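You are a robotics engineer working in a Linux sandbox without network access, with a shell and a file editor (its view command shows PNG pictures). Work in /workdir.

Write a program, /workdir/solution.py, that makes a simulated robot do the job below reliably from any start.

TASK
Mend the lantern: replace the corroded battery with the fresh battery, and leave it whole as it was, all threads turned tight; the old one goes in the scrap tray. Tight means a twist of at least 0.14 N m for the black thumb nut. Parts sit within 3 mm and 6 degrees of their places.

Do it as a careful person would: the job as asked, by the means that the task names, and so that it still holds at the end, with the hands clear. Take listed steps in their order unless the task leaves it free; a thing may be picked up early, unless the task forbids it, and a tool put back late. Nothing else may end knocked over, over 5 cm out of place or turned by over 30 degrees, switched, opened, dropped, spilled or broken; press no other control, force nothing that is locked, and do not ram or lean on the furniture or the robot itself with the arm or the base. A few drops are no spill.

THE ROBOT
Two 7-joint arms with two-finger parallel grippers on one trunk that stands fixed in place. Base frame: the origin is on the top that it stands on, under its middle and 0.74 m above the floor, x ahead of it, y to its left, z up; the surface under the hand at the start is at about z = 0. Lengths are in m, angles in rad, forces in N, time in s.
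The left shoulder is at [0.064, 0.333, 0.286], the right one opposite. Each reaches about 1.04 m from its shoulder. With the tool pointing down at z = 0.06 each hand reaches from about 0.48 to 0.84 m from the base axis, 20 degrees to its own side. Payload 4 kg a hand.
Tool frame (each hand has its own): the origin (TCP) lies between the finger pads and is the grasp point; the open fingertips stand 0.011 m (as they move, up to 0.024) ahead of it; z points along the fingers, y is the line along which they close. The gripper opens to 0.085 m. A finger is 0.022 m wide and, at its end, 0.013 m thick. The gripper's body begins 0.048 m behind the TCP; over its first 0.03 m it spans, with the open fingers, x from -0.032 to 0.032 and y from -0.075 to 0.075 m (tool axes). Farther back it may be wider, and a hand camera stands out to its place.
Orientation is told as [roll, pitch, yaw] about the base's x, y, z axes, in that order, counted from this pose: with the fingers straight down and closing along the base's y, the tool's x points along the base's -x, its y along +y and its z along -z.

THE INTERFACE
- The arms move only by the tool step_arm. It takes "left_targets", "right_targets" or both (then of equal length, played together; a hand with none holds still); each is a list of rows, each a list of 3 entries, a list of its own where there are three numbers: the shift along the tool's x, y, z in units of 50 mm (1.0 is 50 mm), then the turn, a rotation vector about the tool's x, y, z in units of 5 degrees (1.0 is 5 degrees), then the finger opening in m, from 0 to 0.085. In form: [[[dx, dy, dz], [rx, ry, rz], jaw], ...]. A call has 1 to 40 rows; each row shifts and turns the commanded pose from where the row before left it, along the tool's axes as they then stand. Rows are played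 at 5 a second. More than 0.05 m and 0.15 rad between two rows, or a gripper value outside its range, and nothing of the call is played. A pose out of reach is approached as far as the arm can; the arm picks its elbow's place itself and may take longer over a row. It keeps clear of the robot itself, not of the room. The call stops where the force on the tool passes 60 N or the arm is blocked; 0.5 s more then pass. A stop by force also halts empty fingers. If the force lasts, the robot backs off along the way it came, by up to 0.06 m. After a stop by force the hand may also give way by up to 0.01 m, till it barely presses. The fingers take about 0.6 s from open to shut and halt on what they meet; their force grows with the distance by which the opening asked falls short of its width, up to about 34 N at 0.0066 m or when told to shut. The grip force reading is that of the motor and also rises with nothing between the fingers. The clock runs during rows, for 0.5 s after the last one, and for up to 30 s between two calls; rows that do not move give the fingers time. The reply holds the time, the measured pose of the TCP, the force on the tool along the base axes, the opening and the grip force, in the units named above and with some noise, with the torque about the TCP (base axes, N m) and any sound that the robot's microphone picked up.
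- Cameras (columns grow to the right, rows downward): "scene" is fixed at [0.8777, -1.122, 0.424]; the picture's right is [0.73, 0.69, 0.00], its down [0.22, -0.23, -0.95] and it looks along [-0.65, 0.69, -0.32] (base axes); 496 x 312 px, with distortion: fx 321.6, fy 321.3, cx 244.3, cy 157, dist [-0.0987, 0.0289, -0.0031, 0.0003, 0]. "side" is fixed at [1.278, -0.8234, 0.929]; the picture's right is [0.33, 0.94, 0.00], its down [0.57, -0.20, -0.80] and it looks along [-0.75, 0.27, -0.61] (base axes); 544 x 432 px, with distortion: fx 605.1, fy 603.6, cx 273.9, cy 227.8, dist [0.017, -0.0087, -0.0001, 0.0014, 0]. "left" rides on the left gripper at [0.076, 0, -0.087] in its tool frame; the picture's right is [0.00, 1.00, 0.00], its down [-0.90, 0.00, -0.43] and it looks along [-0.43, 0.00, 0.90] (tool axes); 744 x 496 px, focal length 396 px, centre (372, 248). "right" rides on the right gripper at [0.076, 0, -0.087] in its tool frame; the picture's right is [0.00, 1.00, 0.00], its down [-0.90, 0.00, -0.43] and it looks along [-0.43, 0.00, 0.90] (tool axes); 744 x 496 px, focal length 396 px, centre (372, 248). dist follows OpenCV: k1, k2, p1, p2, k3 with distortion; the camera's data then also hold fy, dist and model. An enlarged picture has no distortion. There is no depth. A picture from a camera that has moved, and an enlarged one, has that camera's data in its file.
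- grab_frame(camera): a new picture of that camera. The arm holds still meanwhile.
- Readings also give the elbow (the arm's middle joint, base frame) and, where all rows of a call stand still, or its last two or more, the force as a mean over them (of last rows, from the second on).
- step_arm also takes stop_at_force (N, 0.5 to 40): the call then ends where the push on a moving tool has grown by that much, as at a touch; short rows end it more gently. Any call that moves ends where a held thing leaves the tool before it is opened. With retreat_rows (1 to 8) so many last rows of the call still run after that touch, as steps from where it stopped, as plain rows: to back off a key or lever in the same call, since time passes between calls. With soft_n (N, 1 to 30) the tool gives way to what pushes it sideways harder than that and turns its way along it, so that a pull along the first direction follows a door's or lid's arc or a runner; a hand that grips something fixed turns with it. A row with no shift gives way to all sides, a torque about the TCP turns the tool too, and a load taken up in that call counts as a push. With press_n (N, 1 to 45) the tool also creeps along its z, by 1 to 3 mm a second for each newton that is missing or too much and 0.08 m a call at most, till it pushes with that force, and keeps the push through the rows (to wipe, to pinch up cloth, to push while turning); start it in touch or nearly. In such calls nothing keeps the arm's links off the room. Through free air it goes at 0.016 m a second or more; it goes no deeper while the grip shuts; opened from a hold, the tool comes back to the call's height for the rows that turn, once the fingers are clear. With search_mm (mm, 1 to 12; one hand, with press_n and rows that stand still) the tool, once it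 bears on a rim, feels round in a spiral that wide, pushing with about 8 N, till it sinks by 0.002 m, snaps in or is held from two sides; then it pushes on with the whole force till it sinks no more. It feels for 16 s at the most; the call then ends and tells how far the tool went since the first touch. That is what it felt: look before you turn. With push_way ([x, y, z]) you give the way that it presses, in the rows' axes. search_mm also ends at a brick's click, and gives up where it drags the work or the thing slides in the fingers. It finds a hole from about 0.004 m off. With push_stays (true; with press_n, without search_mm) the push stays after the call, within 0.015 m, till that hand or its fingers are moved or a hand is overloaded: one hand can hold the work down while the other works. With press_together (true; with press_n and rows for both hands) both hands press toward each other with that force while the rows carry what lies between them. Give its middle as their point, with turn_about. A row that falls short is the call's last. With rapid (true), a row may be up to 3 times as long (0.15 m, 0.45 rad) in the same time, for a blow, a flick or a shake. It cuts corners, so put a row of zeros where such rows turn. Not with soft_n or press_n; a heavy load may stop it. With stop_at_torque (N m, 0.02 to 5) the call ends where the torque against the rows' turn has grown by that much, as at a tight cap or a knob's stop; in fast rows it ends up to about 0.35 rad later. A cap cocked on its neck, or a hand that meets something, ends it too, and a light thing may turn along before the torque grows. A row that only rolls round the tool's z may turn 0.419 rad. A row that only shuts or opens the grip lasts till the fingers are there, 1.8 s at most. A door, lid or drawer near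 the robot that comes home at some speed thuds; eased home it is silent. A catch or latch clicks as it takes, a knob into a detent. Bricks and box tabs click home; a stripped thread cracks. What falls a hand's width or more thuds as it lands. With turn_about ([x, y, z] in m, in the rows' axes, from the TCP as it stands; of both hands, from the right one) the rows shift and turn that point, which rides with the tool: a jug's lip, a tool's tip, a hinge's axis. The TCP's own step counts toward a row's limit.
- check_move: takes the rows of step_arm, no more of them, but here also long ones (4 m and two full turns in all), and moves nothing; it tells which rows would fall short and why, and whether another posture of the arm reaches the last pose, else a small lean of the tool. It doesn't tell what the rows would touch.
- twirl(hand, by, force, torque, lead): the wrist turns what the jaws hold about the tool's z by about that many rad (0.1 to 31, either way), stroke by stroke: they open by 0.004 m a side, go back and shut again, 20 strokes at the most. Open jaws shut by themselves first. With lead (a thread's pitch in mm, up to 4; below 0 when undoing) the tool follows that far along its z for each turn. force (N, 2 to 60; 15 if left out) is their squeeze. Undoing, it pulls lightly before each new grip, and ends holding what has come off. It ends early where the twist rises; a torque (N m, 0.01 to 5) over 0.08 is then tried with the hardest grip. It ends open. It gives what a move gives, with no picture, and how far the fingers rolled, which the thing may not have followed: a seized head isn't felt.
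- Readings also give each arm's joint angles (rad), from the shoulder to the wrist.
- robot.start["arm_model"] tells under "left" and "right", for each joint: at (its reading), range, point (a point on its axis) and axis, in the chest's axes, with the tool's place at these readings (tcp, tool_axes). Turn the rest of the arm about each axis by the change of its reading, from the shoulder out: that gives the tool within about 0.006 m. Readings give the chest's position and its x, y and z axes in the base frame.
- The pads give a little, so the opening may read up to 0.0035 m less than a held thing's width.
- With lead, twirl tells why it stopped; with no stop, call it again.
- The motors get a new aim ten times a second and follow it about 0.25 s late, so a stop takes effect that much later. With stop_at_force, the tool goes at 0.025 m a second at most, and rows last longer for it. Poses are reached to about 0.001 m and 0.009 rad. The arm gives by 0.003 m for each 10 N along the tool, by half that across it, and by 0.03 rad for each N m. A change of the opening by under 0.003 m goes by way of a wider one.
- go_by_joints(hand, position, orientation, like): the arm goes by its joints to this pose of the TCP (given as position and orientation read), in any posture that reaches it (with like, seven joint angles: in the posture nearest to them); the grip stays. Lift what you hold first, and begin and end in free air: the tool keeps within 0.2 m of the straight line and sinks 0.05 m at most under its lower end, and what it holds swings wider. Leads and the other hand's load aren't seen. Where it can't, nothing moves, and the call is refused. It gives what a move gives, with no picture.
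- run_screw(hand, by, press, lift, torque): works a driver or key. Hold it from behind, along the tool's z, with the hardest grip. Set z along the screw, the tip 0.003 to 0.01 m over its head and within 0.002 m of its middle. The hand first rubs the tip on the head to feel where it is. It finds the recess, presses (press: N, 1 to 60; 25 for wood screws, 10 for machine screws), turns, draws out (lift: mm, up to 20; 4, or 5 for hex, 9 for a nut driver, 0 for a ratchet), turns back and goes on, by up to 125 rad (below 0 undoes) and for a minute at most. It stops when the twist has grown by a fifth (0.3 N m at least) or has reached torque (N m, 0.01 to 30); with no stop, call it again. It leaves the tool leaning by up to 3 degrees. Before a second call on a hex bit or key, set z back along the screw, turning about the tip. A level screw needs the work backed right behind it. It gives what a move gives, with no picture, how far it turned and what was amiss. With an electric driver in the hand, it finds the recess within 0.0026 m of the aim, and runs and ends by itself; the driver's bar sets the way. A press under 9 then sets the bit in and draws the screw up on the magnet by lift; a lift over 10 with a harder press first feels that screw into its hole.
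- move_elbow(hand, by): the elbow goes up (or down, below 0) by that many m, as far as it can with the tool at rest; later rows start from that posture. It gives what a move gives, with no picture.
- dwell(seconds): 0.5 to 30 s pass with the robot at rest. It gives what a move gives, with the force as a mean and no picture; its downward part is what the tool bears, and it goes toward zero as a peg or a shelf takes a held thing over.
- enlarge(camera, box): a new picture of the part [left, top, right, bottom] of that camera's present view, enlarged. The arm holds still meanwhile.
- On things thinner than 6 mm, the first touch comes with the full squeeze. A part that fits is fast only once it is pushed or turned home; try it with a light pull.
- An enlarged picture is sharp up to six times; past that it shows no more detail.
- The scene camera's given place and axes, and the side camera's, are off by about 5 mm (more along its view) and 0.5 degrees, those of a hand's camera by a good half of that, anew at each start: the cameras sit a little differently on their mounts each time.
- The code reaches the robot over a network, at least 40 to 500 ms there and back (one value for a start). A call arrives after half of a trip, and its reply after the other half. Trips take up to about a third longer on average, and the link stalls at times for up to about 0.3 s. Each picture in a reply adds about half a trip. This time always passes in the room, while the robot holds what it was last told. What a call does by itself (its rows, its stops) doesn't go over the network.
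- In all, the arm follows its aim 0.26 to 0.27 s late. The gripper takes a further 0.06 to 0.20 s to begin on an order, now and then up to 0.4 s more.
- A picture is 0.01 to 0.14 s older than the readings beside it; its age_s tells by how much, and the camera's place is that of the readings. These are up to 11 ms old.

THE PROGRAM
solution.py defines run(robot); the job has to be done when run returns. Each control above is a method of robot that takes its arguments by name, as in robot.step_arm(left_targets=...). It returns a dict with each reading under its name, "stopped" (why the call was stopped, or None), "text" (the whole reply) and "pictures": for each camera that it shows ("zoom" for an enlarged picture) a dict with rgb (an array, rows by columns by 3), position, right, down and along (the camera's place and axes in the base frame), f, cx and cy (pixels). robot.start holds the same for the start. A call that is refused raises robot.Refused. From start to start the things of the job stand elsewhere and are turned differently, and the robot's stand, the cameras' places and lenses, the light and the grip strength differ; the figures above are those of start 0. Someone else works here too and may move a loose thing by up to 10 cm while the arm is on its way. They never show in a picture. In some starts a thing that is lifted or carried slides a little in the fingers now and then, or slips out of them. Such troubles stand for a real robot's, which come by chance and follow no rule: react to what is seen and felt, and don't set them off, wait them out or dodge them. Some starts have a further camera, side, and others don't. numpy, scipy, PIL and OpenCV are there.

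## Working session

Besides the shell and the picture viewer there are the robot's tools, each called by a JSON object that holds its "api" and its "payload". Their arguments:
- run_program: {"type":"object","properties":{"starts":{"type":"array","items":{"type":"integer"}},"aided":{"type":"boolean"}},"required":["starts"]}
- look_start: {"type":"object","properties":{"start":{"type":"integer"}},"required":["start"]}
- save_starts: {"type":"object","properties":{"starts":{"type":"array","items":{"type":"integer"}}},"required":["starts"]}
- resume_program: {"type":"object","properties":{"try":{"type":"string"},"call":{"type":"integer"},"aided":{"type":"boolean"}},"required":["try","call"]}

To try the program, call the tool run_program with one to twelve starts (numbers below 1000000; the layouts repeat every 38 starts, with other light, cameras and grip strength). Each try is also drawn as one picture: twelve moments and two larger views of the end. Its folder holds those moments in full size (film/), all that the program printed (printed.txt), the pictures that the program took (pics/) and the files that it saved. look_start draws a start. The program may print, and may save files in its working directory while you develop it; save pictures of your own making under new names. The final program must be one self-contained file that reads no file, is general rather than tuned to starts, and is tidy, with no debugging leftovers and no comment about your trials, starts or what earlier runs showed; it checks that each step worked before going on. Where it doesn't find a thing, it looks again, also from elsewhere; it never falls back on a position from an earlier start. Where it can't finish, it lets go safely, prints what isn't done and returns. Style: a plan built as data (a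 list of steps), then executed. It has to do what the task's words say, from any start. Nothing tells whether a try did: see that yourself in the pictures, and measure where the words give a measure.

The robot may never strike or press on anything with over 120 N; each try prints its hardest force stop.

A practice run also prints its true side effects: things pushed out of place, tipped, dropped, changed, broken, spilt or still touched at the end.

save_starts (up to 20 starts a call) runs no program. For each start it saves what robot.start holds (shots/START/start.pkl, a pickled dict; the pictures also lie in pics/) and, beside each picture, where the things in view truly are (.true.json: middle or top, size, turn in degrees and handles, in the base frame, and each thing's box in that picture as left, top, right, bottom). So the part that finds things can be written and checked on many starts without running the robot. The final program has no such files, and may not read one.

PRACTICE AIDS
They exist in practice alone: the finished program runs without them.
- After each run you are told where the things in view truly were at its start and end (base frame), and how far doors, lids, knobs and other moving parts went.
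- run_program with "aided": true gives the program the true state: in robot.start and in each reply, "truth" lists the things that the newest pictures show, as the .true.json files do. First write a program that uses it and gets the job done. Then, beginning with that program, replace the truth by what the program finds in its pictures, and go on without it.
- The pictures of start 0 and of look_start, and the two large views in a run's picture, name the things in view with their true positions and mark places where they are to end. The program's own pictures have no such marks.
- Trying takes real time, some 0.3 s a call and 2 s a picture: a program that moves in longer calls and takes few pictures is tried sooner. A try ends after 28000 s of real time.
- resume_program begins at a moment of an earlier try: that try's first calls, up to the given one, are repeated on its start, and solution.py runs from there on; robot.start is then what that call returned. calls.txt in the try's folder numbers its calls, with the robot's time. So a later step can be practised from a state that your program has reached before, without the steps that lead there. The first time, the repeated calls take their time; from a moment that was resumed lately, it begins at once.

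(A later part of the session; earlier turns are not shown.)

{"api": "run_program", "payload": {"starts": [112,113,114,115,116,117,118,119,120,121,122,123], "aided": true}}

```text
start 112: the program ran to its end; ended at 1304 s after 384 calls; force stops 0; side effects: ln deck is still touched; picture: runs/031_start112/film.png
truly, at the start (base frame, m): red lantern body middle [0.231, -0.166, 0.08], turned -60.0 degrees; fresh battery middle [0.233, -0.443, 0.024], turned -13.0 degrees; white lamp deck middle [0.231, -0.166, 0.101], turned -60.0 degrees; clear lantern globe middle [0.231, -0.166, 0.107], turned -60.0 degrees; red lantern hood middle [0.231, -0.166, 0.159], turned -60.0 degrees; black thumb nut middle [0.199, -0.11, 0.161], turned -60.0 degrees; black thumb nut middle [0.263, -0.221, 0.161], turned -60.0 degrees; scrap top [0.475, -0.521, 0.004], turned -65.0 degrees; leaflet middle [0.455, -0.054, 0.133], turned -52.0 degrees; scrap tray middle [0.475, -0.521, 0.016], turned -65.0 degrees
truly, at the end (base frame, m): red lantern body middle [0.256, -0.126, 0.08], turned -33.0 degrees; fresh battery middle [0.233, -0.443, 0.024], turned -13.0 degrees; yellow hold-down bar middle [0.229, -0.109, 0.059], turned -33.0 degrees; white lamp deck middle [0.593, -0.394, 0.089], turned -53.0 degrees; clear lantern globe middle [0.53, -0.374, 0.028], turned 135.0 degrees; red lantern hood middle [0.074, 0.151, 0.022], turned 134.0 degrees; black thumb nut middle [0.175, 0.05, 0.009], turned 91.0 degrees; black thumb nut middle [0.397, -0.326, 0.009], turned 166.0 degrees; corroded battery middle [0.255, -0.126, 0.029], turned -33.0 degrees; scrap top [0.475, -0.521, 0.004], turned -65.0 degrees; scrap tray middle [0.475, -0.521, 0.016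], turned -65.0 degrees; leaflet middle [0.455, -0.053, 0.133], turned -52.0 degrees
and): the force on the tool changed by as much as was asked; the commanded pose now lies on the row's line, as far along as the tool got.
To take off the deck: stopped in row 11 (right hand): the force on the tool changed by as much as was asked; the commanded pose now lies on the row's line, as far along as the tool got.
To take off the deck: stopped in row 11 (right hand): the force on the tool changed by as much as was asked; the commanded pose now lies on the row's line, as far along as the tool got.
To take off the deck: stopped in row 11 (right hand): the force on the tool changed by as much as was asked; the commanded pose now lies on the row's line, as far along as the tool got.
To let go: stopped in row 11 (right hand): the force on the tool changed by as much as was asked; the commanded pose now lies on the row's line, as far along as the tool got.
To let go: stopped in row 11 (right hand): the force on the tool changed by as much as was asked; the commanded pose now lies on the row's line, as far along as the tool got.
To let go: stopped in row 11 (right hand): the force on the tool changed by as much as was asked; the commanded pose now lies on the row's line, as far along as the tool got.
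To let go: stopped in row 10 (right hand): the force on the tool changed by as much as was asked; the commanded pose now lies on the row's line, as far along as the tool got.
To let go: stopped in row 12 (right hand): the force on the tool changed by as much as was asked; the commanded pose now lies on the row's line, as far along as the tool got.
To let go: stopped in row 11 (right hand): the force on the tool changed by as much as was asked; the commanded pose now lies on the row's line, as far along as the tool got.
To let go: stopped in row 12 (right hand): the force on the tool changed by as much as was asked; the commanded pose now lies on the row's line, as far along as the tool got.
To let go: stopped in row 11 (right hand): the force on the tool changed by as much as was asked; the commanded pose now lies on the row's line, as far along as the tool got.
Not done: take off the deck; see which way the battery lies; take out the bar; scrap the corroded battery; put in the fresh battery; put back the bar; put back the deck; put back the globe; put back the hood; screw on the second nut; screw on the first nut; tighten the first nut; tighten the second nut; return the lantern to its place; take the hands away.
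sim 1304 real 2762 cpu 345 calls 384 pics 96

start 113: the program ran to its end; ended at 2248 s after 708 calls; force stops 0; side effects: none; picture: runs/031_start113/film.png
truly, at the start (base frame, m): red lantern body middle [0.246, -0.372, 0.08], turned -21.0 degrees; fresh battery middle [0.448, -0.472, 0.024], turned -9.0 degrees; white lamp deck middle [0.246, -0.372, 0.101], turned -21.0 degrees; clear lantern globe middle [0.246, -0.372, 0.107], turned -21.0 degrees; red lantern hood middle [0.246, -0.372, 0.159], turned -21.0 degrees; black thumb nut middle [0.187, -0.348, 0.161], turned -21.0 degrees; black thumb nut middle [0.306, -0.395, 0.161], turned -21.0 degrees; scrap top [0.446, -0.679, 0.004], turned -44.0 degrees; leaflet middle [0.458, -0.221, 0.133], turned -40.0 degrees; scrap tray middle [0.446, -0.679, 0.016], turned -44.0 degrees
truly, at the end (base frame, m): red lantern body middle [0.268, -0.513, 0.08], turned -63.0 degrees; fresh battery middle [0.268, -0.514, 0.029], turned -63.0 degrees; white lamp deck middle [0.268, -0.513, 0.101], turned -63.0 degrees; clear lantern globe middle [0.269, -0.513, 0.107], turned -63.0 degrees; red lantern hood middle [0.268, -0.514, 0.159], turned -63.0 degrees; black thumb nut middle [0.405, -0.317, 0.011], turned 82.0 degrees; black thumb nut middle [0.325, -0.586, 0.011], turned -148.0 degrees; corroded battery middle [0.448, -0.678, 0.028], turned 16.0 degrees; scrap top [0.446, -0.679, 0.004], turned -44.0 degrees
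To find the things on it: the leaflet is not to be seen.
To take off the first nut: INJECTED first nut.
To take off the first nut: the first nut was not where it had been.
To take off the first nut: the first nut is not to be seen.
To take off the deck: INJECTED deck.
To take out the bar: INJECTED bar.
To put back the deck: INJECTED deck.
To screw on the second nut: the second nut is not to be seen.
To screw on the second nut: the second nut was not where it had been.
To screw on the second nut: no hand gets at the second nut.
To screw on the second nut: no hand gets at the second nut.
To screw on the second nut: no hand gets at the second nut.
To screw on the second nut: the second nut is not to be seen.
To screw on the second nut: no hand gets at the second nut.
To screw on the second nut: no hand gets at the second nut.
Not done: screw on the second nut; screw on the first nut; tighten the first nut; tighten the second nut; return the lantern to its place; take the hands away.
sim 2248 real 3613 cpu 452 calls 708 pics 193

start 114: the program ran to its end; ended at 1335 s after 395 calls; force stops 0; side effects: none; picture: runs/031_start114/film.png
truly, at the start (base frame, m): red lantern body middle [0.278, -0.412, 0.08], turned -118.0 degrees; fresh battery middle [0.553, -0.534, 0.024], turned 24.0 degrees; white lamp deck middle [0.278, -0.412, 0.101], turned -118.0 degrees; clear lantern globe middle [0.278, -0.412, 0.107], turned -118.0 degrees; red lantern hood middle [0.278, -0.412, 0.159], turned -118.0 degrees; black thumb nut middle [0.308, -0.356, 0.161], turned -118.0 degrees; black thumb nut middle [0.248, -0.468, 0.161], turned -118.0 degrees; scrap top [0.467, -0.662, 0.004], turned -46.0 degrees; leaflet middle [0.443, -0.074, 0.133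], turned -29.0 degrees; scrap tray middle [0.467, -0.662, 0.016], turned -46.0 degrees
truly, at the end (base frame, m): red lantern body middle [0.319, -0.451, 0.08], turned -118.0 degrees; fresh battery middle [0.553, -0.534, 0.024], turned 24.0 degrees; white lamp deck middle [0.319, -0.451, 0.101], turned -118.0 degrees; clear lantern globe middle [0.746, -0.416, 0.029], turned 25.0 degrees; red lantern hood middle [0.375, -0.251, 0.022], turned 148.0 degrees; black thumb nut middle [0.549, -0.375, 0.009], turned 126.0 degrees; black thumb nut middle [0.5, -0.326, 0.009], turned 163.0 degrees; scrap top [0.467, -0.662, 0.004], turned -46.0 degrees
To take off the globe: INJECTED globe.
To take off the globe: the globe is not to be seen.
To take off the globe: the globe is not to be seen.
To take off the globe: the globe is not to be seen.
To take off the globe: the globe is not to be seen.
To take off the globe: the globe is not to be seen.
To take off the globe: the globe is not to be seen.
To take off the globe: the globe is not to be seen.
Not done: take off the globe; take off the deck; see which way the battery lies; take out the bar; scrap the corroded battery; put in the fresh battery; put back the bar; put back the deck; put back the globe; put back the hood; screw on the second nut; screw on the first nut; tighten the first nut; tighten the second nut; return the lantern to its place; take the hands away.
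sim 1335 real 2523 cpu 277 calls 395 pics 103

start 115: the program ran to its end; ended at 1965 s after 687 calls; force stops 0; side effects: none; picture: runs/031_start115/film.png
truly, at the start (base frame, m): red lantern body middle [0.242, -0.438, 0.08], turned -59.0 degrees; fresh battery middle [0.417, -0.39, 0.024], turned 75.0 degrees; white lamp deck middle [0.242, -0.438, 0.101], turned -59.0 degrees; clear lantern globe middle [0.242, -0.438, 0.107], turned -59.0 degrees; red lantern hood middle [0.242, -0.438, 0.159], turned -59.0 degrees; black thumb nut middle [0.209, -0.384, 0.161], turned -59.0 degrees; black thumb nut middle [0.275, -0.493, 0.161], turned -59.0 degrees; scrap top [0.55, -0.607, 0.004], turned -37.0 degrees; leaflet middle [0.459, -0.054, 0.133], turned -56.0 degrees
truly, at the end (base frame, m): red lantern body middle [0.288, -0.497, 0.08], turned -54.0 degrees; fresh battery middle [0.288, -0.497, 0.029], turned -54.0 degrees; white lamp deck middle [0.287, -0.496, 0.101], turned -55.0 degrees; clear lantern globe middle [0.56, -0.426, 0.029], turned -31.0 degrees; red lantern hood middle [0.325, -0.199, 0.022], turned 118.0 degrees; black thumb nut middle [0.511, -0.429, 0.009], turned -134.0 degrees; black thumb nut middle [0.389, -0.692, 0.011], turned 1.0 degrees; corroded battery middle [0.552, -0.607, 0.028], turned 22.0 degrees; scrap top [0.55, -0.607, 0.004], turned -37.0 degrees
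To take off the first nut: INJECTED first nut.
To take off the second nut: INJECTED second nut.
To take off the deck: INJECTED deck.
To scrap the corroded battery: INJECTED corroded battery.
To put back the bar: INJECTED bar.
To put back the globe: INJECTED globe.
To put back the globe: the globe is not to be seen.
To put back the globe: the globe is not to be seen.
To put back the globe: the globe is not to be seen.
To put back the globe: the globe is not to be seen.
To put back the globe: the globe is not to be seen.
To put back the globe: the globe is not to be seen.
To put back the globe: the globe is not to be seen.
Not done: put back the globe; put back the hood; screw on the second nut; screw on the first nut; tighten the first nut; tighten the second nut; return the lantern to its place; take the hands away.
sim 1965 real 3210 cpu 356 calls 687 pics 181

start 116: the program ran to its end; ended at 1909 s after 520 calls; force stops 0; side effects: none; picture: runs/031_start116/film.png
truly, at the start (base frame, m): red lantern body middle [0.358, -0.297, 0.08], turned -84.0 degrees; fresh battery middle [0.195, -0.412, 0.024], turned -47.0 degrees; white lamp deck middle [0.358, -0.297, 0.101], turned -84.0 degrees; clear lantern globe middle [0.358, -0.297, 0.107], turned -84.0 degrees; red lantern hood middle [0.358, -0.297, 0.159], turned -84.0 degrees; black thumb nut middle [0.351, -0.234, 0.161], turned -84.0 degrees; black thumb nut middle [0.365, -0.361, 0.161], turned -84.0 degrees; scrap top [0.504, -0.579, 0.004], turned -72.0 degrees; leaflet middle [0.511, -0.096, 0.133], turned -51.0 degrees; scrap tray middle [0.504, -0.579, 0.016], turned -72.0 degrees
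truly, at the end (base frame, m): red lantern body middle [0.359, -0.297, 0.08], turned -81.0 degrees; fresh battery middle [0.195, -0.412, 0.024], turned -47.0 degrees; white lamp deck middle [0.359, -0.298, 0.101], turned -81.0 degrees; clear lantern globe middle [0.443, -0.32, 0.029], turned -171.0 degrees; red lantern hood middle [0.225, -0.049, 0.022], turned 105.0 degrees; black thumb nut middle [0.477, -0.253, 0.011], turned -55.0 degrees; black thumb nut middle [0.331, -0.591, 0.009], turned 8.0 degrees; scrap top [0.504, -0.579, 0.004], turned -72.0 degrees
To take off the first nut: INJECTED first nut.
To take off the second nut: INJECTED second nut.
To take off the second nut: the second nut is not to be seen.
To take off the second nut: the second nut is not to be seen.
To take off the second nut: the second nut is not to be seen.
To take off the second nut: the second nut is not to be seen.
To take off the globe: INJECTED globe.
To take off the globe: the globe is not to be seen.
To take off the globe: the globe is not to be seen.
To take off the globe: the globe is not to be seen.
To take off the globe: the globe is not to be seen.
To take off the globe: the globe is not to be seen.
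To take off the globe: the globe is not to be seen.
To take off the globe: the globe is not to be seen.
Not done: take off the globe; take off the deck; see which way the battery lies; take out the bar; scrap the corroded battery; put in the fresh battery; put back the bar; put back the deck; put back the globe; put back the hood; screw on the second nut; screw on the first nut; tighten the first nut; tighten the second nut; return the lantern to its place; take the hands away.
sim 1908 real 3209 cpu 421 calls 520 pics 143

start 117: the program ran to its end; ended at 1832 s after 635 calls; force stops 0; side effects: none; picture: runs/031_start117/film.png
truly, at the start (base frame, m): red lantern body middle [0.377, 0.359, 0.08], turned -137.0 degrees; fresh battery middle [0.094, 0.076, 0.024], turned -149.0 degrees; white lamp deck middle [0.377, 0.359, 0.101], turned -137.0 degrees; clear lantern globe middle [0.377, 0.359, 0.107], turned -137.0 degrees; red lantern hood middle [0.377, 0.359, 0.159], turned -137.0 degrees; black thumb nut middle [0.424, 0.403, 0.161], turned -137.0 degrees; black thumb nut middle [0.331, 0.315, 0.161], turned -137.0 degrees; scrap top [0.26, 0.466, 0.004], turned -119.0 degrees; leaflet middle [0.513, 0.181, 0.133], turned -152.0 degrees; scrap tray middle [0.26, 0.466, 0.016], turned -119.0 degrees
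truly, at the end (base frame, m): red lantern body middle [0.381, 0.358, 0.08], turned -140.0 degrees; fresh battery middle [0.381, 0.358, 0.029], turned -140.0 degrees; white lamp deck middle [0.381, 0.358, 0.101], turned -140.0 degrees; clear lantern globe middle [0.381, 0.357, 0.107], turned -141.0 degrees; red lantern hood middle [0.381, 0.357, 0.159], turned -140.0 degrees; black thumb nut middle [0.43, 0.399, 0.161], turned 60.0 degrees; black thumb nut middle [0.331, 0.317, 0.161], turned 78.0 degrees; corroded battery middle [0.259, 0.466, 0.028], turned -179.0 degrees; scrap top [0.26, 0.466, 0.004], turned -119.0 degrees
To take off the globe: INJECTED globe.
To take off the deck: INJECTED deck.
To take out the bar: INJECTED bar.
To put back the hood: the hood has moved.
The lantern is mended.
sim 1832 real 3177 cpu 190 calls 635 pics 131

start 118: the program ran to its end; ended at 1592 s after 398 calls; force stops 0; side effects: none; picture: runs/031_start118/film.png
truly, at the start (base frame, m): red lantern body middle [0.263, -0.37, 0.08], turned -76.0 degrees; fresh battery middle [0.56, -0.455, 0.024], turned -49.0 degrees; white lamp deck middle [0.263, -0.37, 0.101], turned -76.0 degrees; clear lantern globe middle [0.263, -0.37, 0.107], turned -76.0 degrees; red lantern hood middle [0.263, -0.37, 0.159], turned -76.0 degrees; black thumb nut middle [0.247, -0.308, 0.161], turned -76.0 degrees; black thumb nut middle [0.279, -0.432, 0.161], turned -76.0 degrees; scrap top [0.423, -0.538, 0.004], turned -69.0 degrees; leaflet middle [0.529, -0.125, 0.133], turned -40.0 degrees; scrap tray middle [0.423, -0.538, 0.016], turned -69.0 degrees
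truly, at the end (base frame, m): red lantern body middle [0.34, -0.334, 0.08], turned -24.0 degrees; fresh battery middle [0.56, -0.455, 0.024], turned -49.0 degrees; yellow hold-down bar middle [0.311, -0.322, 0.059], turned -24.0 degrees; white lamp deck middle [0.338, -0.139, 0.033], turned -22.0 degrees; clear lantern globe middle [0.3, -0.6, 0.035], turned -93.0 degrees; red lantern hood middle [0.225, -0.1, 0.022], turned 100.0 degrees; black thumb nut middle [0.226, 0.051, 0.009], turned 159.0 degrees; black thumb nut middle [0.552, -0.325, 0.009], turned 78.0 degrees; corroded battery middle [0.341, -0.335, 0.029], turned -24.0 degrees; scrap top [0.423, -0.538, 0.004], turned -69.0 degrees
To take off the deck: stopped (right hand): the held thing left the tool; the commanded pose is now the measured one.
To take off the deck: the deck is not to be seen.
To take off the deck: the deck is not to be seen.
To take off the deck: the deck is not to be seen.
To take off the deck: the deck is not to be seen.
To take off the deck: the deck is not to be seen.
To take off the deck: the deck is not to be seen.
To take off the deck: the deck is not to be seen.
Not done: take off the deck; see which way the battery lies; take out the bar; scrap the corroded battery; put in the fresh battery; put back the bar; put back the deck; put back the globe; put back the hood; screw on the second nut; screw on the first nut; tighten the first nut; tighten the second nut; return the lantern to its place; take the hands away.
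sim 1592 real 3095 cpu 475 calls 398 pics 107

start 119: the program ran to its end; ended at 1856 s after 478 calls; force stops 0; side effects: none; picture: runs/031_start119/film.png
truly, at the start (base frame, m): red lantern body middle [0.261, -0.42, 0.08], turned -115.0 degrees; fresh battery middle [0.48, -0.411, 0.024], turned 67.0 degrees; white lamp deck middle [0.261, -0.42, 0.101], turned -115.0 degrees; clear lantern globe middle [0.261, -0.42, 0.107], turned -115.0 degrees; red lantern hood middle [0.261, -0.42, 0.159], turned -115.0 degrees; black thumb nut middle [0.288, -0.362, 0.161], turned -115.0 degrees; black thumb nut middle [0.235, -0.478, 0.161], turned -115.0 degrees; scrap top [0.382, -0.595, 0.004], turned -77.0 degrees; leaflet middle [0.328, -0.13, 0.133], turned -58.0 degrees; scrap tray middle [0.382, -0.595, 0.016], turned -77.0 degrees
truly, at the end (base frame, m): red lantern body middle [0.566, -0.563, 0.08], turned -133.0 degrees; fresh battery middle [0.48, -0.411, 0.024], turned 66.0 degrees; yellow hold-down bar middle [0.588, -0.54, 0.059], turned -134.0 degrees; white lamp deck middle [0.529, -0.394, 0.033], turned -155.0 degrees; clear lantern globe middle [0.525, -0.75, 0.035], turned -177.0 degrees; red lantern hood middle [0.676, -0.375, 0.022], turned 49.0 degrees; black thumb nut middle [0.599, -0.3, 0.009], turned -135.0 degrees; black thumb nut middle [0.449, -0.725, 0.009], turned -58.0 degrees; corroded battery middle [0.567, -0.563, 0.029], turned -134.0 degrees; scrap top [0.382, -0.595, 0.004], turned -77.0 degrees
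To find the things on it: the leaflet is not to be seen.
To take off the first nut: INJECTED first nut.
To take off the deck: INJECTED deck.
To take off the deck: the deck is not to be seen.
To take off the deck: the deck is not to be seen.
To take off the deck: the deck is not to be seen.
To take off the deck: the deck is not to be seen.
To take off the deck: the deck is not to be seen.
To take off the deck: the deck is not to be seen.
To take off the deck: the deck is not to be seen.
Not done: take off the deck; see which way the battery lies; take out the bar; scrap the corroded battery; put in the fresh battery; put back the bar; put back the deck; put back the globe; put back the hood; screw on the second nut; screw on the first nut; tighten the first nut; tighten the second nut; return the lantern to its place; take the hands away.
sim 1856 real 3404 cpu 535 calls 478 pics 120

start 120: the program ran to its end; ended at 2164 s after 713 calls; force stops 0; side effects: none; picture: runs/031_start120/film.png
truly, at the start (base frame, m): red lantern body middle [0.202, -0.245, 0.08], turned -92.0 degrees; fresh battery middle [0.503, -0.393, 0.024], turned -87.0 degrees; white lamp deck middle [0.202, -0.245, 0.101], turned -92.0 degrees; clear lantern globe middle [0.202, -0.245, 0.107], turned -92.0 degrees; red lantern hood middle [0.202, -0.245, 0.159], turned -92.0 degrees; black thumb nut middle [0.204, -0.181, 0.161], turned -92.0 degrees; black thumb nut middle [0.199, -0.309, 0.161], turned -92.0 degrees; scrap top [0.422, -0.572, 0.004], turned -68.0 degrees; leaflet middle [0.373, -0.014, 0.133], turned -51.0 degrees; scrap tray middle [0.422, -0.572, 0.016], turned -68.0 degrees
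truly, at the end (base frame, m): red lantern body middle [0.32, -0.261, 0.08], turned -134.0 degrees; fresh battery middle [0.32, -0.262, 0.029], turned -133.0 degrees; white lamp deck middle [0.32, -0.262, 0.101], turned -133.0 degrees; clear lantern globe middle [0.32, -0.261, 0.107], turned -136.0 degrees; red lantern hood middle [0.321, -0.26, 0.159], turned -133.0 degrees; black thumb nut middle [0.552, -0.274, 0.009], turned -50.0 degrees; black thumb nut middle [0.161, 0.073, 0.011], turned -140.0 degrees; corroded battery middle [0.422, -0.575, 0.028], turned 172.0 degrees; scrap top [0.422, -0.572, 0.004], turned -68.0 degrees; leaflet middle [0.373, -0.014, 0.133], turned -51.0 degrees
To take off the second nut: INJECTED second nut.
To take off the second nut: the second nut is not to be seen.
To take off the second nut: the fingers do not get round the second nut.
To take off the second nut: the fingers do not get round the second nut.
To take off the second nut: the fingers do not get round the second nut.
To take off the second nut: the second nut was not where it had been.
To take off the deck: INJECTED deck.
To put back the globe: the globe has moved.
To screw on the second nut: the second nut is not to be seen.
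To screw on the second nut: no hand gets at the second nut.
To screw on the second nut: the second nut is not to be seen.
To screw on the second nut: the second nut was not where it had been.
To screw on the second nut: no hand gets at the second nut.
To screw on the second nut: no hand gets at the second nut.
To screw on the second nut: no hand gets at the second nut.
To screw on the second nut: no hand gets at the second nut.
Not done: screw on the second nut; screw on the first nut; tighten the first nut; tighten the second nut; return the lantern to its place; take the hands away.
sim 2164 real 3449 cpu 397 calls 713 pics 191

start 121: the program ran to its end; ended at 1379 s after 426 calls; force stops 1, the hardest at 78 N; side effects: none; picture: runs/031_start121/film.png
truly, at the start (base frame, m): red lantern body middle [0.263, -0.27, 0.08], turned -96.0 degrees; fresh battery middle [0.196, -0.471, 0.024], turned 32.0 degrees; white lamp deck middle [0.263, -0.27, 0.101], turned -96.0 degrees; clear lantern globe middle [0.263, -0.27, 0.107], turned -96.0 degrees; red lantern hood middle [0.263, -0.27, 0.159], turned -96.0 degrees; black thumb nut middle [0.27, -0.206, 0.161], turned -96.0 degrees; black thumb nut middle [0.256, -0.334, 0.161], turned -96.0 degrees; scrap top [0.408, -0.574, 0.004], turned -16.0 degrees; leaflet middle [0.516, -0.15, 0.133], turned -41.0 degrees; scrap tray middle [0.408, -0.574, 0.016], turned -16.0 degrees
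truly, at the end (base frame, m): red lantern body middle [0.227, -0.187, 0.08], turned 160.0 degrees; fresh battery middle [0.196, -0.471, 0.024], turned 32.0 degrees; white lamp deck middle [0.227, -0.187, 0.101], turned 160.0 degrees; clear lantern globe middle [0.227, -0.186, 0.107], turned 160.0 degrees; red lantern hood middle [0.227, -0.187, 0.159], turned 160.0 degrees; black thumb nut middle [0.225, 0.075, 0.009], turned -42.0 degrees; black thumb nut middle [0.167, -0.165, 0.161], turned 160.0 degrees; scrap top [0.408, -0.574, 0.004], turned -16.0 degrees
To take off the first nut: INJECTED first nut.
To take off the first nut: stopped (right hand): the force on the tool passed its limit at 78 N (the readings are from after the stop); the commanded pose is now the measured one.
To take off the second nut: the second nut was not where it had been.
To take off the second nut: the second nut is not to be seen.
To take off the second nut: the second nut is not to be seen.
To take off the second nut: the second nut is not to be seen.
To take off the hood: the hood sticks.
To take off the hood: the hood sticks.
To take off the hood: the hood sticks.
To take off the hood: the hood sticks.
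To take off the hood: the hood sticks.
To take off the hood: the hood sticks.
To take off the hood: the hood sticks.
To take off the hood: the hood sticks.
Not done: take off the hood; take off the globe; take off the deck; see which way the battery lies; take out the bar; scrap the corroded battery; put in the fresh battery; put back the bar; put back the deck; put back the globe; put back the hood; screw on the second nut; screw on the first nut; tighten the first nut; tighten the second nut; return the lantern to its place; take the hands away.
sim 1379 real 2644 cpu 365 calls 426 pics 114

start 122: the program ran to its end; ended at 1359 s after 369 calls; force stops 0; side effects: none; picture: runs/031_start122/film.png
truly, at the start (base frame, m): red lantern body middle [0.283, -0.36, 0.08], turned -81.0 degrees; fresh battery middle [0.167, -0.161, 0.024], turned -171.0 degrees; white lamp deck middle [0.283, -0.36, 0.101], turned -81.0 degrees; clear lantern globe middle [0.283, -0.36, 0.107], turned -81.0 degrees; red lantern hood middle [0.283, -0.36, 0.159], turned -81.0 degrees; black thumb nut middle [0.273, -0.297, 0.161], turned -81.0 degrees; black thumb nut middle [0.293, -0.424, 0.161], turned -81.0 degrees; scrap top [0.364, -0.592, 0.004], turned -63.0 degrees; leaflet middle [0.49, -0.122, 0.133], turned -36.0 degrees; scrap tray middle [0.364, -0.592, 0.016], turned -63.0 degrees
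truly, at the end (base frame, m): red lantern body middle [0.365, -0.478, 0.08], turned 126.0 degrees; fresh battery middle [0.167, -0.161, 0.024], turned -171.0 degrees; white lamp deck middle [0.365, -0.478, 0.101], turned 125.0 degrees; clear lantern globe middle [0.366, -0.478, 0.107], turned 125.0 degrees; red lantern hood middle [0.365, -0.478, 0.159], turned 126.0 degrees; black thumb nut middle [0.402, -0.53, 0.161], turned 126.0 degrees; black thumb nut middle [0.551, -0.475, 0.009], turned 25.0 degrees; scrap top [0.496, -0.616, 0.004], turned -97.0 degrees
To take off the first nut: INJECTED first nut.
To take off the second nut: the second nut was not where it had been.
To take off the second nut: the second nut is not to be seen.
To take off the second nut: the second nut is not to be seen.
To take off the second nut: the second nut is not to be seen.
To take off the second nut: the second nut is not to be seen.
To take off the second nut: the second nut is not to be seen.
To take off the second nut: the second nut is not to be seen.
To take off the second nut: the second nut is not to be seen.
Not done: take off the second nut; take off the hood; take off the globe; take off the deck; see which way the battery lies; take out the bar; scrap the corroded battery; put in the fresh battery; put back the bar; put back the deck; put back the globe; put back the hood; screw on the second nut; screw on the first nut; tighten the first nut; tighten the second nut; return the lantern to its place; take the hands away.
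sim 1359 real 2644 cpu 430 calls 369 pics 107

start 123: the program ran to its end; ended at 1642 s after 463 calls; force stops 0; side effects: none; picture: runs/031_start123/film.png
truly, at the start (base frame, m): red lantern body middle [0.242, -0.359, 0.08], turned -126.0 degrees; fresh battery middle [0.46, -0.419, 0.024], turned 71.0 degrees; white lamp deck middle [0.242, -0.359, 0.101], turned -126.0 degrees; clear lantern globe middle [0.242, -0.359, 0.107], turned -126.0 degrees; red lantern hood middle [0.242, -0.359, 0.159], turned -126.0 degrees; black thumb nut middle [0.28, -0.307, 0.161], turned -126.0 degrees; black thumb nut middle [0.204, -0.41, 0.161], turned -126.0 degrees; scrap top [0.319, -0.548, 0.004], turned -27.0 degrees; leaflet middle [0.494, -0.185, 0.133], turned -42.0 degrees
truly, at the end (base frame, m): red lantern body middle [0.324, -0.319, 0.08], turned -146.0 degrees; fresh battery middle [0.461, -0.419, 0.024], turned 71.0 degrees; yellow hold-down bar middle [0.351, -0.301, 0.059], turned -146.0 degrees; white lamp deck middle [0.413, -0.358, 0.058], turned -121.0 degrees; clear lantern globe middle [0.199, -0.025, 0.035], turned -70.0 degrees; red lantern hood middle [0.076, 0.151, 0.022], turned -46.0 degrees; black thumb nut middle [0.226, 0.05, 0.009], turned 18.0 degrees; black thumb nut middle [0.474, -0.549, 0.009], turned 77.0 degrees; corroded battery middle [0.324, -0.319, 0.029], turned -146.0 degrees; scrap top [0.319, -0.548, 0.004], turned -27.0 degrees
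To find the things on it: the tray is not to be seen.
To take off the deck: INJECTED deck.
To take off the deck: the deck is not to be seen.
To take off the deck: the deck is not to be seen.
To take off the deck: the deck is not to be seen.
To take off the deck: the deck is not to be seen.
To take off the deck: the deck is not to be seen.
To take off the deck: the deck is not to be seen.
To take off the deck: the deck is not to be seen.
Not done: take off the deck; see which way the battery lies; take out the bar; scrap the corroded battery; put in the fresh battery; put back the bar; put back the deck; put back the globe; put back the hood; screw on the second nut; screw on the first nut; tighten the first nut; tighten the second nut; return the lantern to its place; take the hands away.
sim 1642 real 3001 cpu 419 calls 463 pics 122
```

```bash
cd /workdir; wc -l src/*.py; cat build.sh; cat lg.sh; cat dev/tail.py
```

```text
  214 src/a_geometry.py
   29 src/b_things.py
  228 src/c_vision.py
  226 src/d_body.py
  247 src/e_scene.py
  385 src/f_planner.py
  585 src/g_job.py
 1914 total
#!/bin/sh
# build.sh            -> dev/sol.py only
# build.sh dev [upto] [from] [run folder]  -> solution.py with the harness
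# build.sh final      -> clean solution.py
cd /workdir
cat src/*.py > dev/sol.py
if [ "$1" = dev ]; then
  cat dev/sol.py dev/tail.py > solution.py
  echo "_UPTO, _FROM, _CK = ${2:-99}, ${3:-0}, '${4:-}'" >> solution.py
  echo "_DROPS = ${DROPS:-None}" >> solution.py
fi
if [ "$1" = final ]; then cp dev/sol.py solution.py; fi
#!/bin/sh
# lg.sh run start step [lines]
awk -v s="==== $3 " 'index($0,"====")==1{on=index($0,s)==1} on' runs/$1_start$2/log.txt | sed -E 's/[a-z_>]*>([a-z_]+>[a-z_]+) /\1 /; s/STOP stopped in row ([0-9]+) \([a-z]+ hand\): (.{30}).*/STOP r\1 \2/; s/step_ //; s/go_by/J/' | grep -v "grab_" | cut -c1-150 | head -${4:-70}


# ================================================================ development harness
import json, os, pickle, sys, time, traceback, zlib
cv2.setNumThreads(1)
_LOG = open("log.txt", "a", buffering=1)
_JS = open("log.jsonl", "a", buffering=1)
_TRUE = {"lantern": "red lantern body", "tray": "scrap tray", "leaflet": "leaflet", "fresh battery": "fresh battery",
         "corroded battery": "corroded battery", "bar": "yellow hold-down bar", "deck": "white lamp deck",
         "globe": "clear lantern globe", "hood": "red lantern hood", "first nut": "black thumb nut", "second nut": "black thumb nut"}
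_S = dict(n=0, t=0.0, truth=[], pic=0, match=None, cpu=time.process_time())


def _log(*a):
    print(*a, file=_LOG)


def _where():
    return ">".join(f.name for f in traceback.extract_stack()[:-2] if f.filename == __file__ and not f.name.startswith("_")
                    and f.name not in ("run", "attempt", "play", "line", "f", "<module>", "<genexpr>"))[-70:]


class _Rec:
    def __init__(s, r):
        s._r, s.start, s.Refused = r, r.start, r.Refused
        _S["truth"] = r.start.get("truth", [])

    def __getattr__(s, n):
        def f(**k):
            t0, cpu = time.time(), time.process_time() - _S["cpu"]
            _S["n"] += 1
            try:
                r = getattr(s._r, n)(**k)
            except s.Refused as e:
                _log("%4d REFUSED %s %s %s" % (_S["n"], n, _where(), str(e)[:200]))
                raise
            finally:
                _S["cpu"] = time.process_time()
            _S["t"] = r.get("time", _S["t"])
            if r.get("pictures") and "truth" in r:
                _S["truth"] = r["truth"]
            side = k.get("hand") or k.get("camera") or ("left" if "left_targets" in k else "right")
            text = "%4d t%.0f %s %s %s" % (_S["n"], _S["t"], n[:5], side[0], _where())
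            if n == "grab_frame":
                _S["pic"] += 1
                text += " pic%d" % _S["pic"]
            else:
                text += " (%.4f %.4f %.4f) y%.2f w%.4f F(%.1f %.1f %.1f)" % (
                    *r[side + "_position"], r[side + "_orientation"][2], r[side + "_grip_width"],
                    *r.get(side + "_mean force", r[side + "_contact_force"]))
                if r.get("stopped"):
                    text += " STOP " + str(r["stopped"])[:110]
                extra = [l for l in r["text"].splitlines() if not l.startswith(("left", "right", "time", "chest", "truth", "head"))]
                if extra and not r.get("stopped"):
                    text += " | " + " ".join(extra)[:200]
            _log(text + (" cpu%.1f" % cpu if cpu > 1 else ""))
            _JS.write(json.dumps(dict(n=_S["n"], call=n, args=k, real=time.time() - t0, where=_where(),
                                      reply={a: b for a, b in r.items() if a != "pictures"}),
                                 default=lambda o: np.asarray(o).tolist()) + "\n")
            return r
        return f


def _error(thing, pose):
    ts = [t for t in _S["truth"] if t["name"] == _TRUE[thing.name] and "foot_top_z" in t]
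    if not ts or pose is None:
        return "(%.4f %.4f %.4f) %.1f" % (*pose[:3, 3], np.degrees(heading(pose))) if pose is not None else "None"
    t = min(ts, key=lambda t: np.linalg.norm(t["centre"][:2] - pose[:2, 3]))
    if thing.name == "leaflet":
        pose = pose @ frame((-0.137, 0.0735, 0))
    off = (pose[:3, 3] - [*t["centre"][:2], t["foot_top_z"][0]]) * 1000
    if thing.name == "bar":
        pose = pose @ frame(yaw=PI / 2)
    turn = (np.degrees(heading(pose)) - t["yaw"] + 90) % 180 - 90
    flip = abs(wrap(heading(pose) - np.radians(t["yaw"]))) > PI / 2
    return "ERR(%.1f %.1f %.1f) %.1f%s tilt %s/%.1f" % (*off, 0 if thing.round else turn, "F" * int(flip), t["tilt"],
                                                         np.degrees(np.arccos(min(pose[2, 2], 1))))


def _stats(m):
    return "None" if m is None else "%s %d/%d doubt %.1f" % ("good" if m.good else "BAD", m.hits, m.shown, m.doubt[:2].max() * 1000)


def _patch(cls, name, after):
    old = getattr(cls, name)

    def _new(*a, **k):
        r = old(*a, **k)
        after(r, *a, **k)
        return r
    setattr(cls, name, _new)


_patch(Match, "__init__", lambda r, m, *a, **k: _S.update(match=m) if sys._getframe(2).f_code.co_name.startswith("sight") else
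       _log("       confirm", _stats(m), np.round(untwist(inverse(a[1]) @ m.pose) * 1000, 1)) if sys._getframe(2).f_code.co_name == "confirm" else
       _log("       match", _stats(m), np.round(untwist(m.mount) * 1000, 1)) if sys._getframe(2).f_code.co_name in ("calibrate",) else None)
_patch(Scene, "sight", lambda r, s, t, *a, **k: _log("       sight", t.name, _stats(r), _error(t, t.pose)))
_patch(Scene, "sight_held", lambda r, s, t, *a, **k: _log("       held", t.name, r.good, _stats(r), _error(t, t.pose),
       "in hand", np.round(t.place[:3, 3] * 1000, 1) if t.held else ""))
_patch(Scene, "search", lambda r, s, t, *a, **k: _log("       search", t.name, _stats(r), _error(t, r.pose) if r else ""))


class _Pickler(pickle.Pickler):
    def persistent_id(s, o):
        if isinstance(o, _Rec):
            return "robot"
        for name in ("LANTERN", "HOOD", "DECK", "GLOBE", "NUT", "BAR", "FRESH", "CORRODED", "TRAY", "LEAFLET", "FLOOR", "UNEXPLORED"):
            if o is globals().get(name):
                return name
        if isinstance(o, type) and globals().get(o.__name__) is o:
            return o.__name__
        if isinstance(o, np.ndarray) and o.dtype == np.uint8 and o.ndim == 3:
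            return ("rgb", o.shape)
        if isinstance(o, np.ndarray) and o.dtype == bool and o.ndim == 2 and o.size > 1e5:
            return ("blank", o.shape, zlib.compress(o.tobytes()))


def _load(path, robot):
    class U(pickle.Unpickler):
        def persistent_load(s, name):
            if name[0] == "blank":
                return np.frombuffer(zlib.decompress(name[2]), bool).reshape(name[1])
            return robot if name == "robot" else np.zeros(name[1], np.uint8) if isinstance(name, tuple) else globals()[name]
    return U(open(path, "rb")).load()


def _traced(index, words, step):
    def _step(job, *a):
        _log("==== %d %s (call %d)" % (index, words, _S["n"]))
        if not os.path.exists("ck%02d.pkl" % index):
            _Pickler(open("ck%02d.pkl" % index, "wb")).dump(job)
        try:
            step(job, *a)
        except Trouble as e:
            _log("!!!! TROUBLE", e, [(f.name, f.lineno) for f in traceback.extract_tb(sys.exc_info()[2])][1:])
            raise
        finally:
            _S["job"] = job
    return _step


_INJ = dict(left=None, thing=None, done=set())
_RNG = np.random.default_rng()


def _inject_setup(chance, only):
    line, swing, take = Arm.line, Arm.swing, Job.take

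    def _take(job, thing, *a):
        key = (thing.name, thing.base is None)
        _INJ["left"] = None
        if key not in _INJ["done"] and _RNG.random() < chance and (not only or thing.name in only):
            _INJ.update(left=_RNG.uniform(0.015, 0.4) if thing.base is not None else _RNG.uniform(0.015, 0.6), thing=thing)
        _INJ["done"].add(key)
        return take(job, thing, *a)

    def _drop(arm, poses):
        thing, jaw = _INJ["thing"], arm.jaw
        _INJ["left"] = None
        rows = [arm.row(*np.split(untwist(inverse(one) @ other), 2)) for one, other in zip(poses, poses[1:])]
        for row in rows[1:]:
            row[2] = thing.width + 0.005
        _log("#### INJECT", thing.name, "at", np.round((poses[2] @ thing.place)[:3, 3], 3), "speed %.2f" % (apart(*poses[:2])[0] * 5),
             "from lantern %.2f" % np.hypot(*(poses[2] - _S["J"].lantern.pose)[:2, 3]))
        arm.play(rows)
        arm.jaw = thing.width + 0.005
        arm.play(arm.still(2))
        arm.grip(jaw)
        raise Trouble("INJECTED %s" % thing.name)

    def _line(arm, goal, step=0.02, **k):
        d = apart(arm.pose, goal)[0]
        if _INJ["left"] is not None and _INJ["thing"].base is arm and d > 0.012:
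            if _INJ["left"] < d:
                _INJ["left"], share = None, _INJ["left"] / d
                start, ds = arm.pose, min(step / d, 0.3)
                share = min(share, 1 - 3 * ds)
                line(arm, between(start, goal, share), step, **k)
                _drop(arm, [between(start, goal, share + i * ds) for i in range(4)])
            _INJ["left"] -= d
        return line(arm, goal, step, **k)

    def _swing(arm, goal):
        if _INJ["left"] is not None and _INJ["thing"].base is arm:
            d, angle = apart(arm.pose, arm.chain.forward(goal)[0])
            if _INJ["left"] < d:
                start, ds = arm.joints, min(0.022 / d, 0.08 / max(angle, 0.01), 0.3)
                share = min(_INJ["left"] / d, 1 - 3 * ds)
                _INJ["left"] = None
                swing(arm, start + share * (goal - start))
                _drop(arm, [arm.chain.forward(start + (share + i * ds) * (goal - start))[0] for i in range(4)])
            _INJ["left"] -= d
        return swing(arm, goal)

    Arm.line, Arm.swing, Job.take = _line, _swing, _take
    _patch(Job, "__init__", lambda r, job, *a: _S.update(J=job))
    _patch(Scene, "trace", lambda r, s, t, *a: _log("       trace", t.name, r, _error(t, t.pose), t.base and t.base.name,
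           [(np.round(q["centre"], 3).tolist(), q["tilt"]) for q in _S["truth"] if q["name"] == _TRUE[t.name] and "tilt" in q]))


_run = run


def run(robot):
    global PLAN, Job
    t0, robot = time.time(), _Rec(robot)
    PLAN = [(words, _traced(i, words, step), *a) for i, (words, step, *a) in enumerate(PLAN)][_FROM:_UPTO]
    if _DROPS:
        _inject_setup(*_DROPS)
    if _CK:
        job = _load("/workdir/runs/%s/ck%02d.pkl" % (_CK, _FROM), robot)
        reply = robot.dwell(seconds=0.5)
        for arm in job.scene.arms:
            arm.note(reply)
        _S["J"] = job
        real, Job = Job, lambda _: job
    try:
        _run(robot)
    except Exception:
        _log(traceback.format_exc())
        print(traceback.format_exc()[-900:])
    if "job" in _S:
        if _CK:
            Job = real
        _Pickler(open("ckend.pkl", "wb")).dump(_S["job"])
    print("sim %.0f real %.0f cpu %.0f calls %d pics %d" % (_S["t"], time.time() - t0, time.process_time(), _S["n"], _S["pic"]))
```

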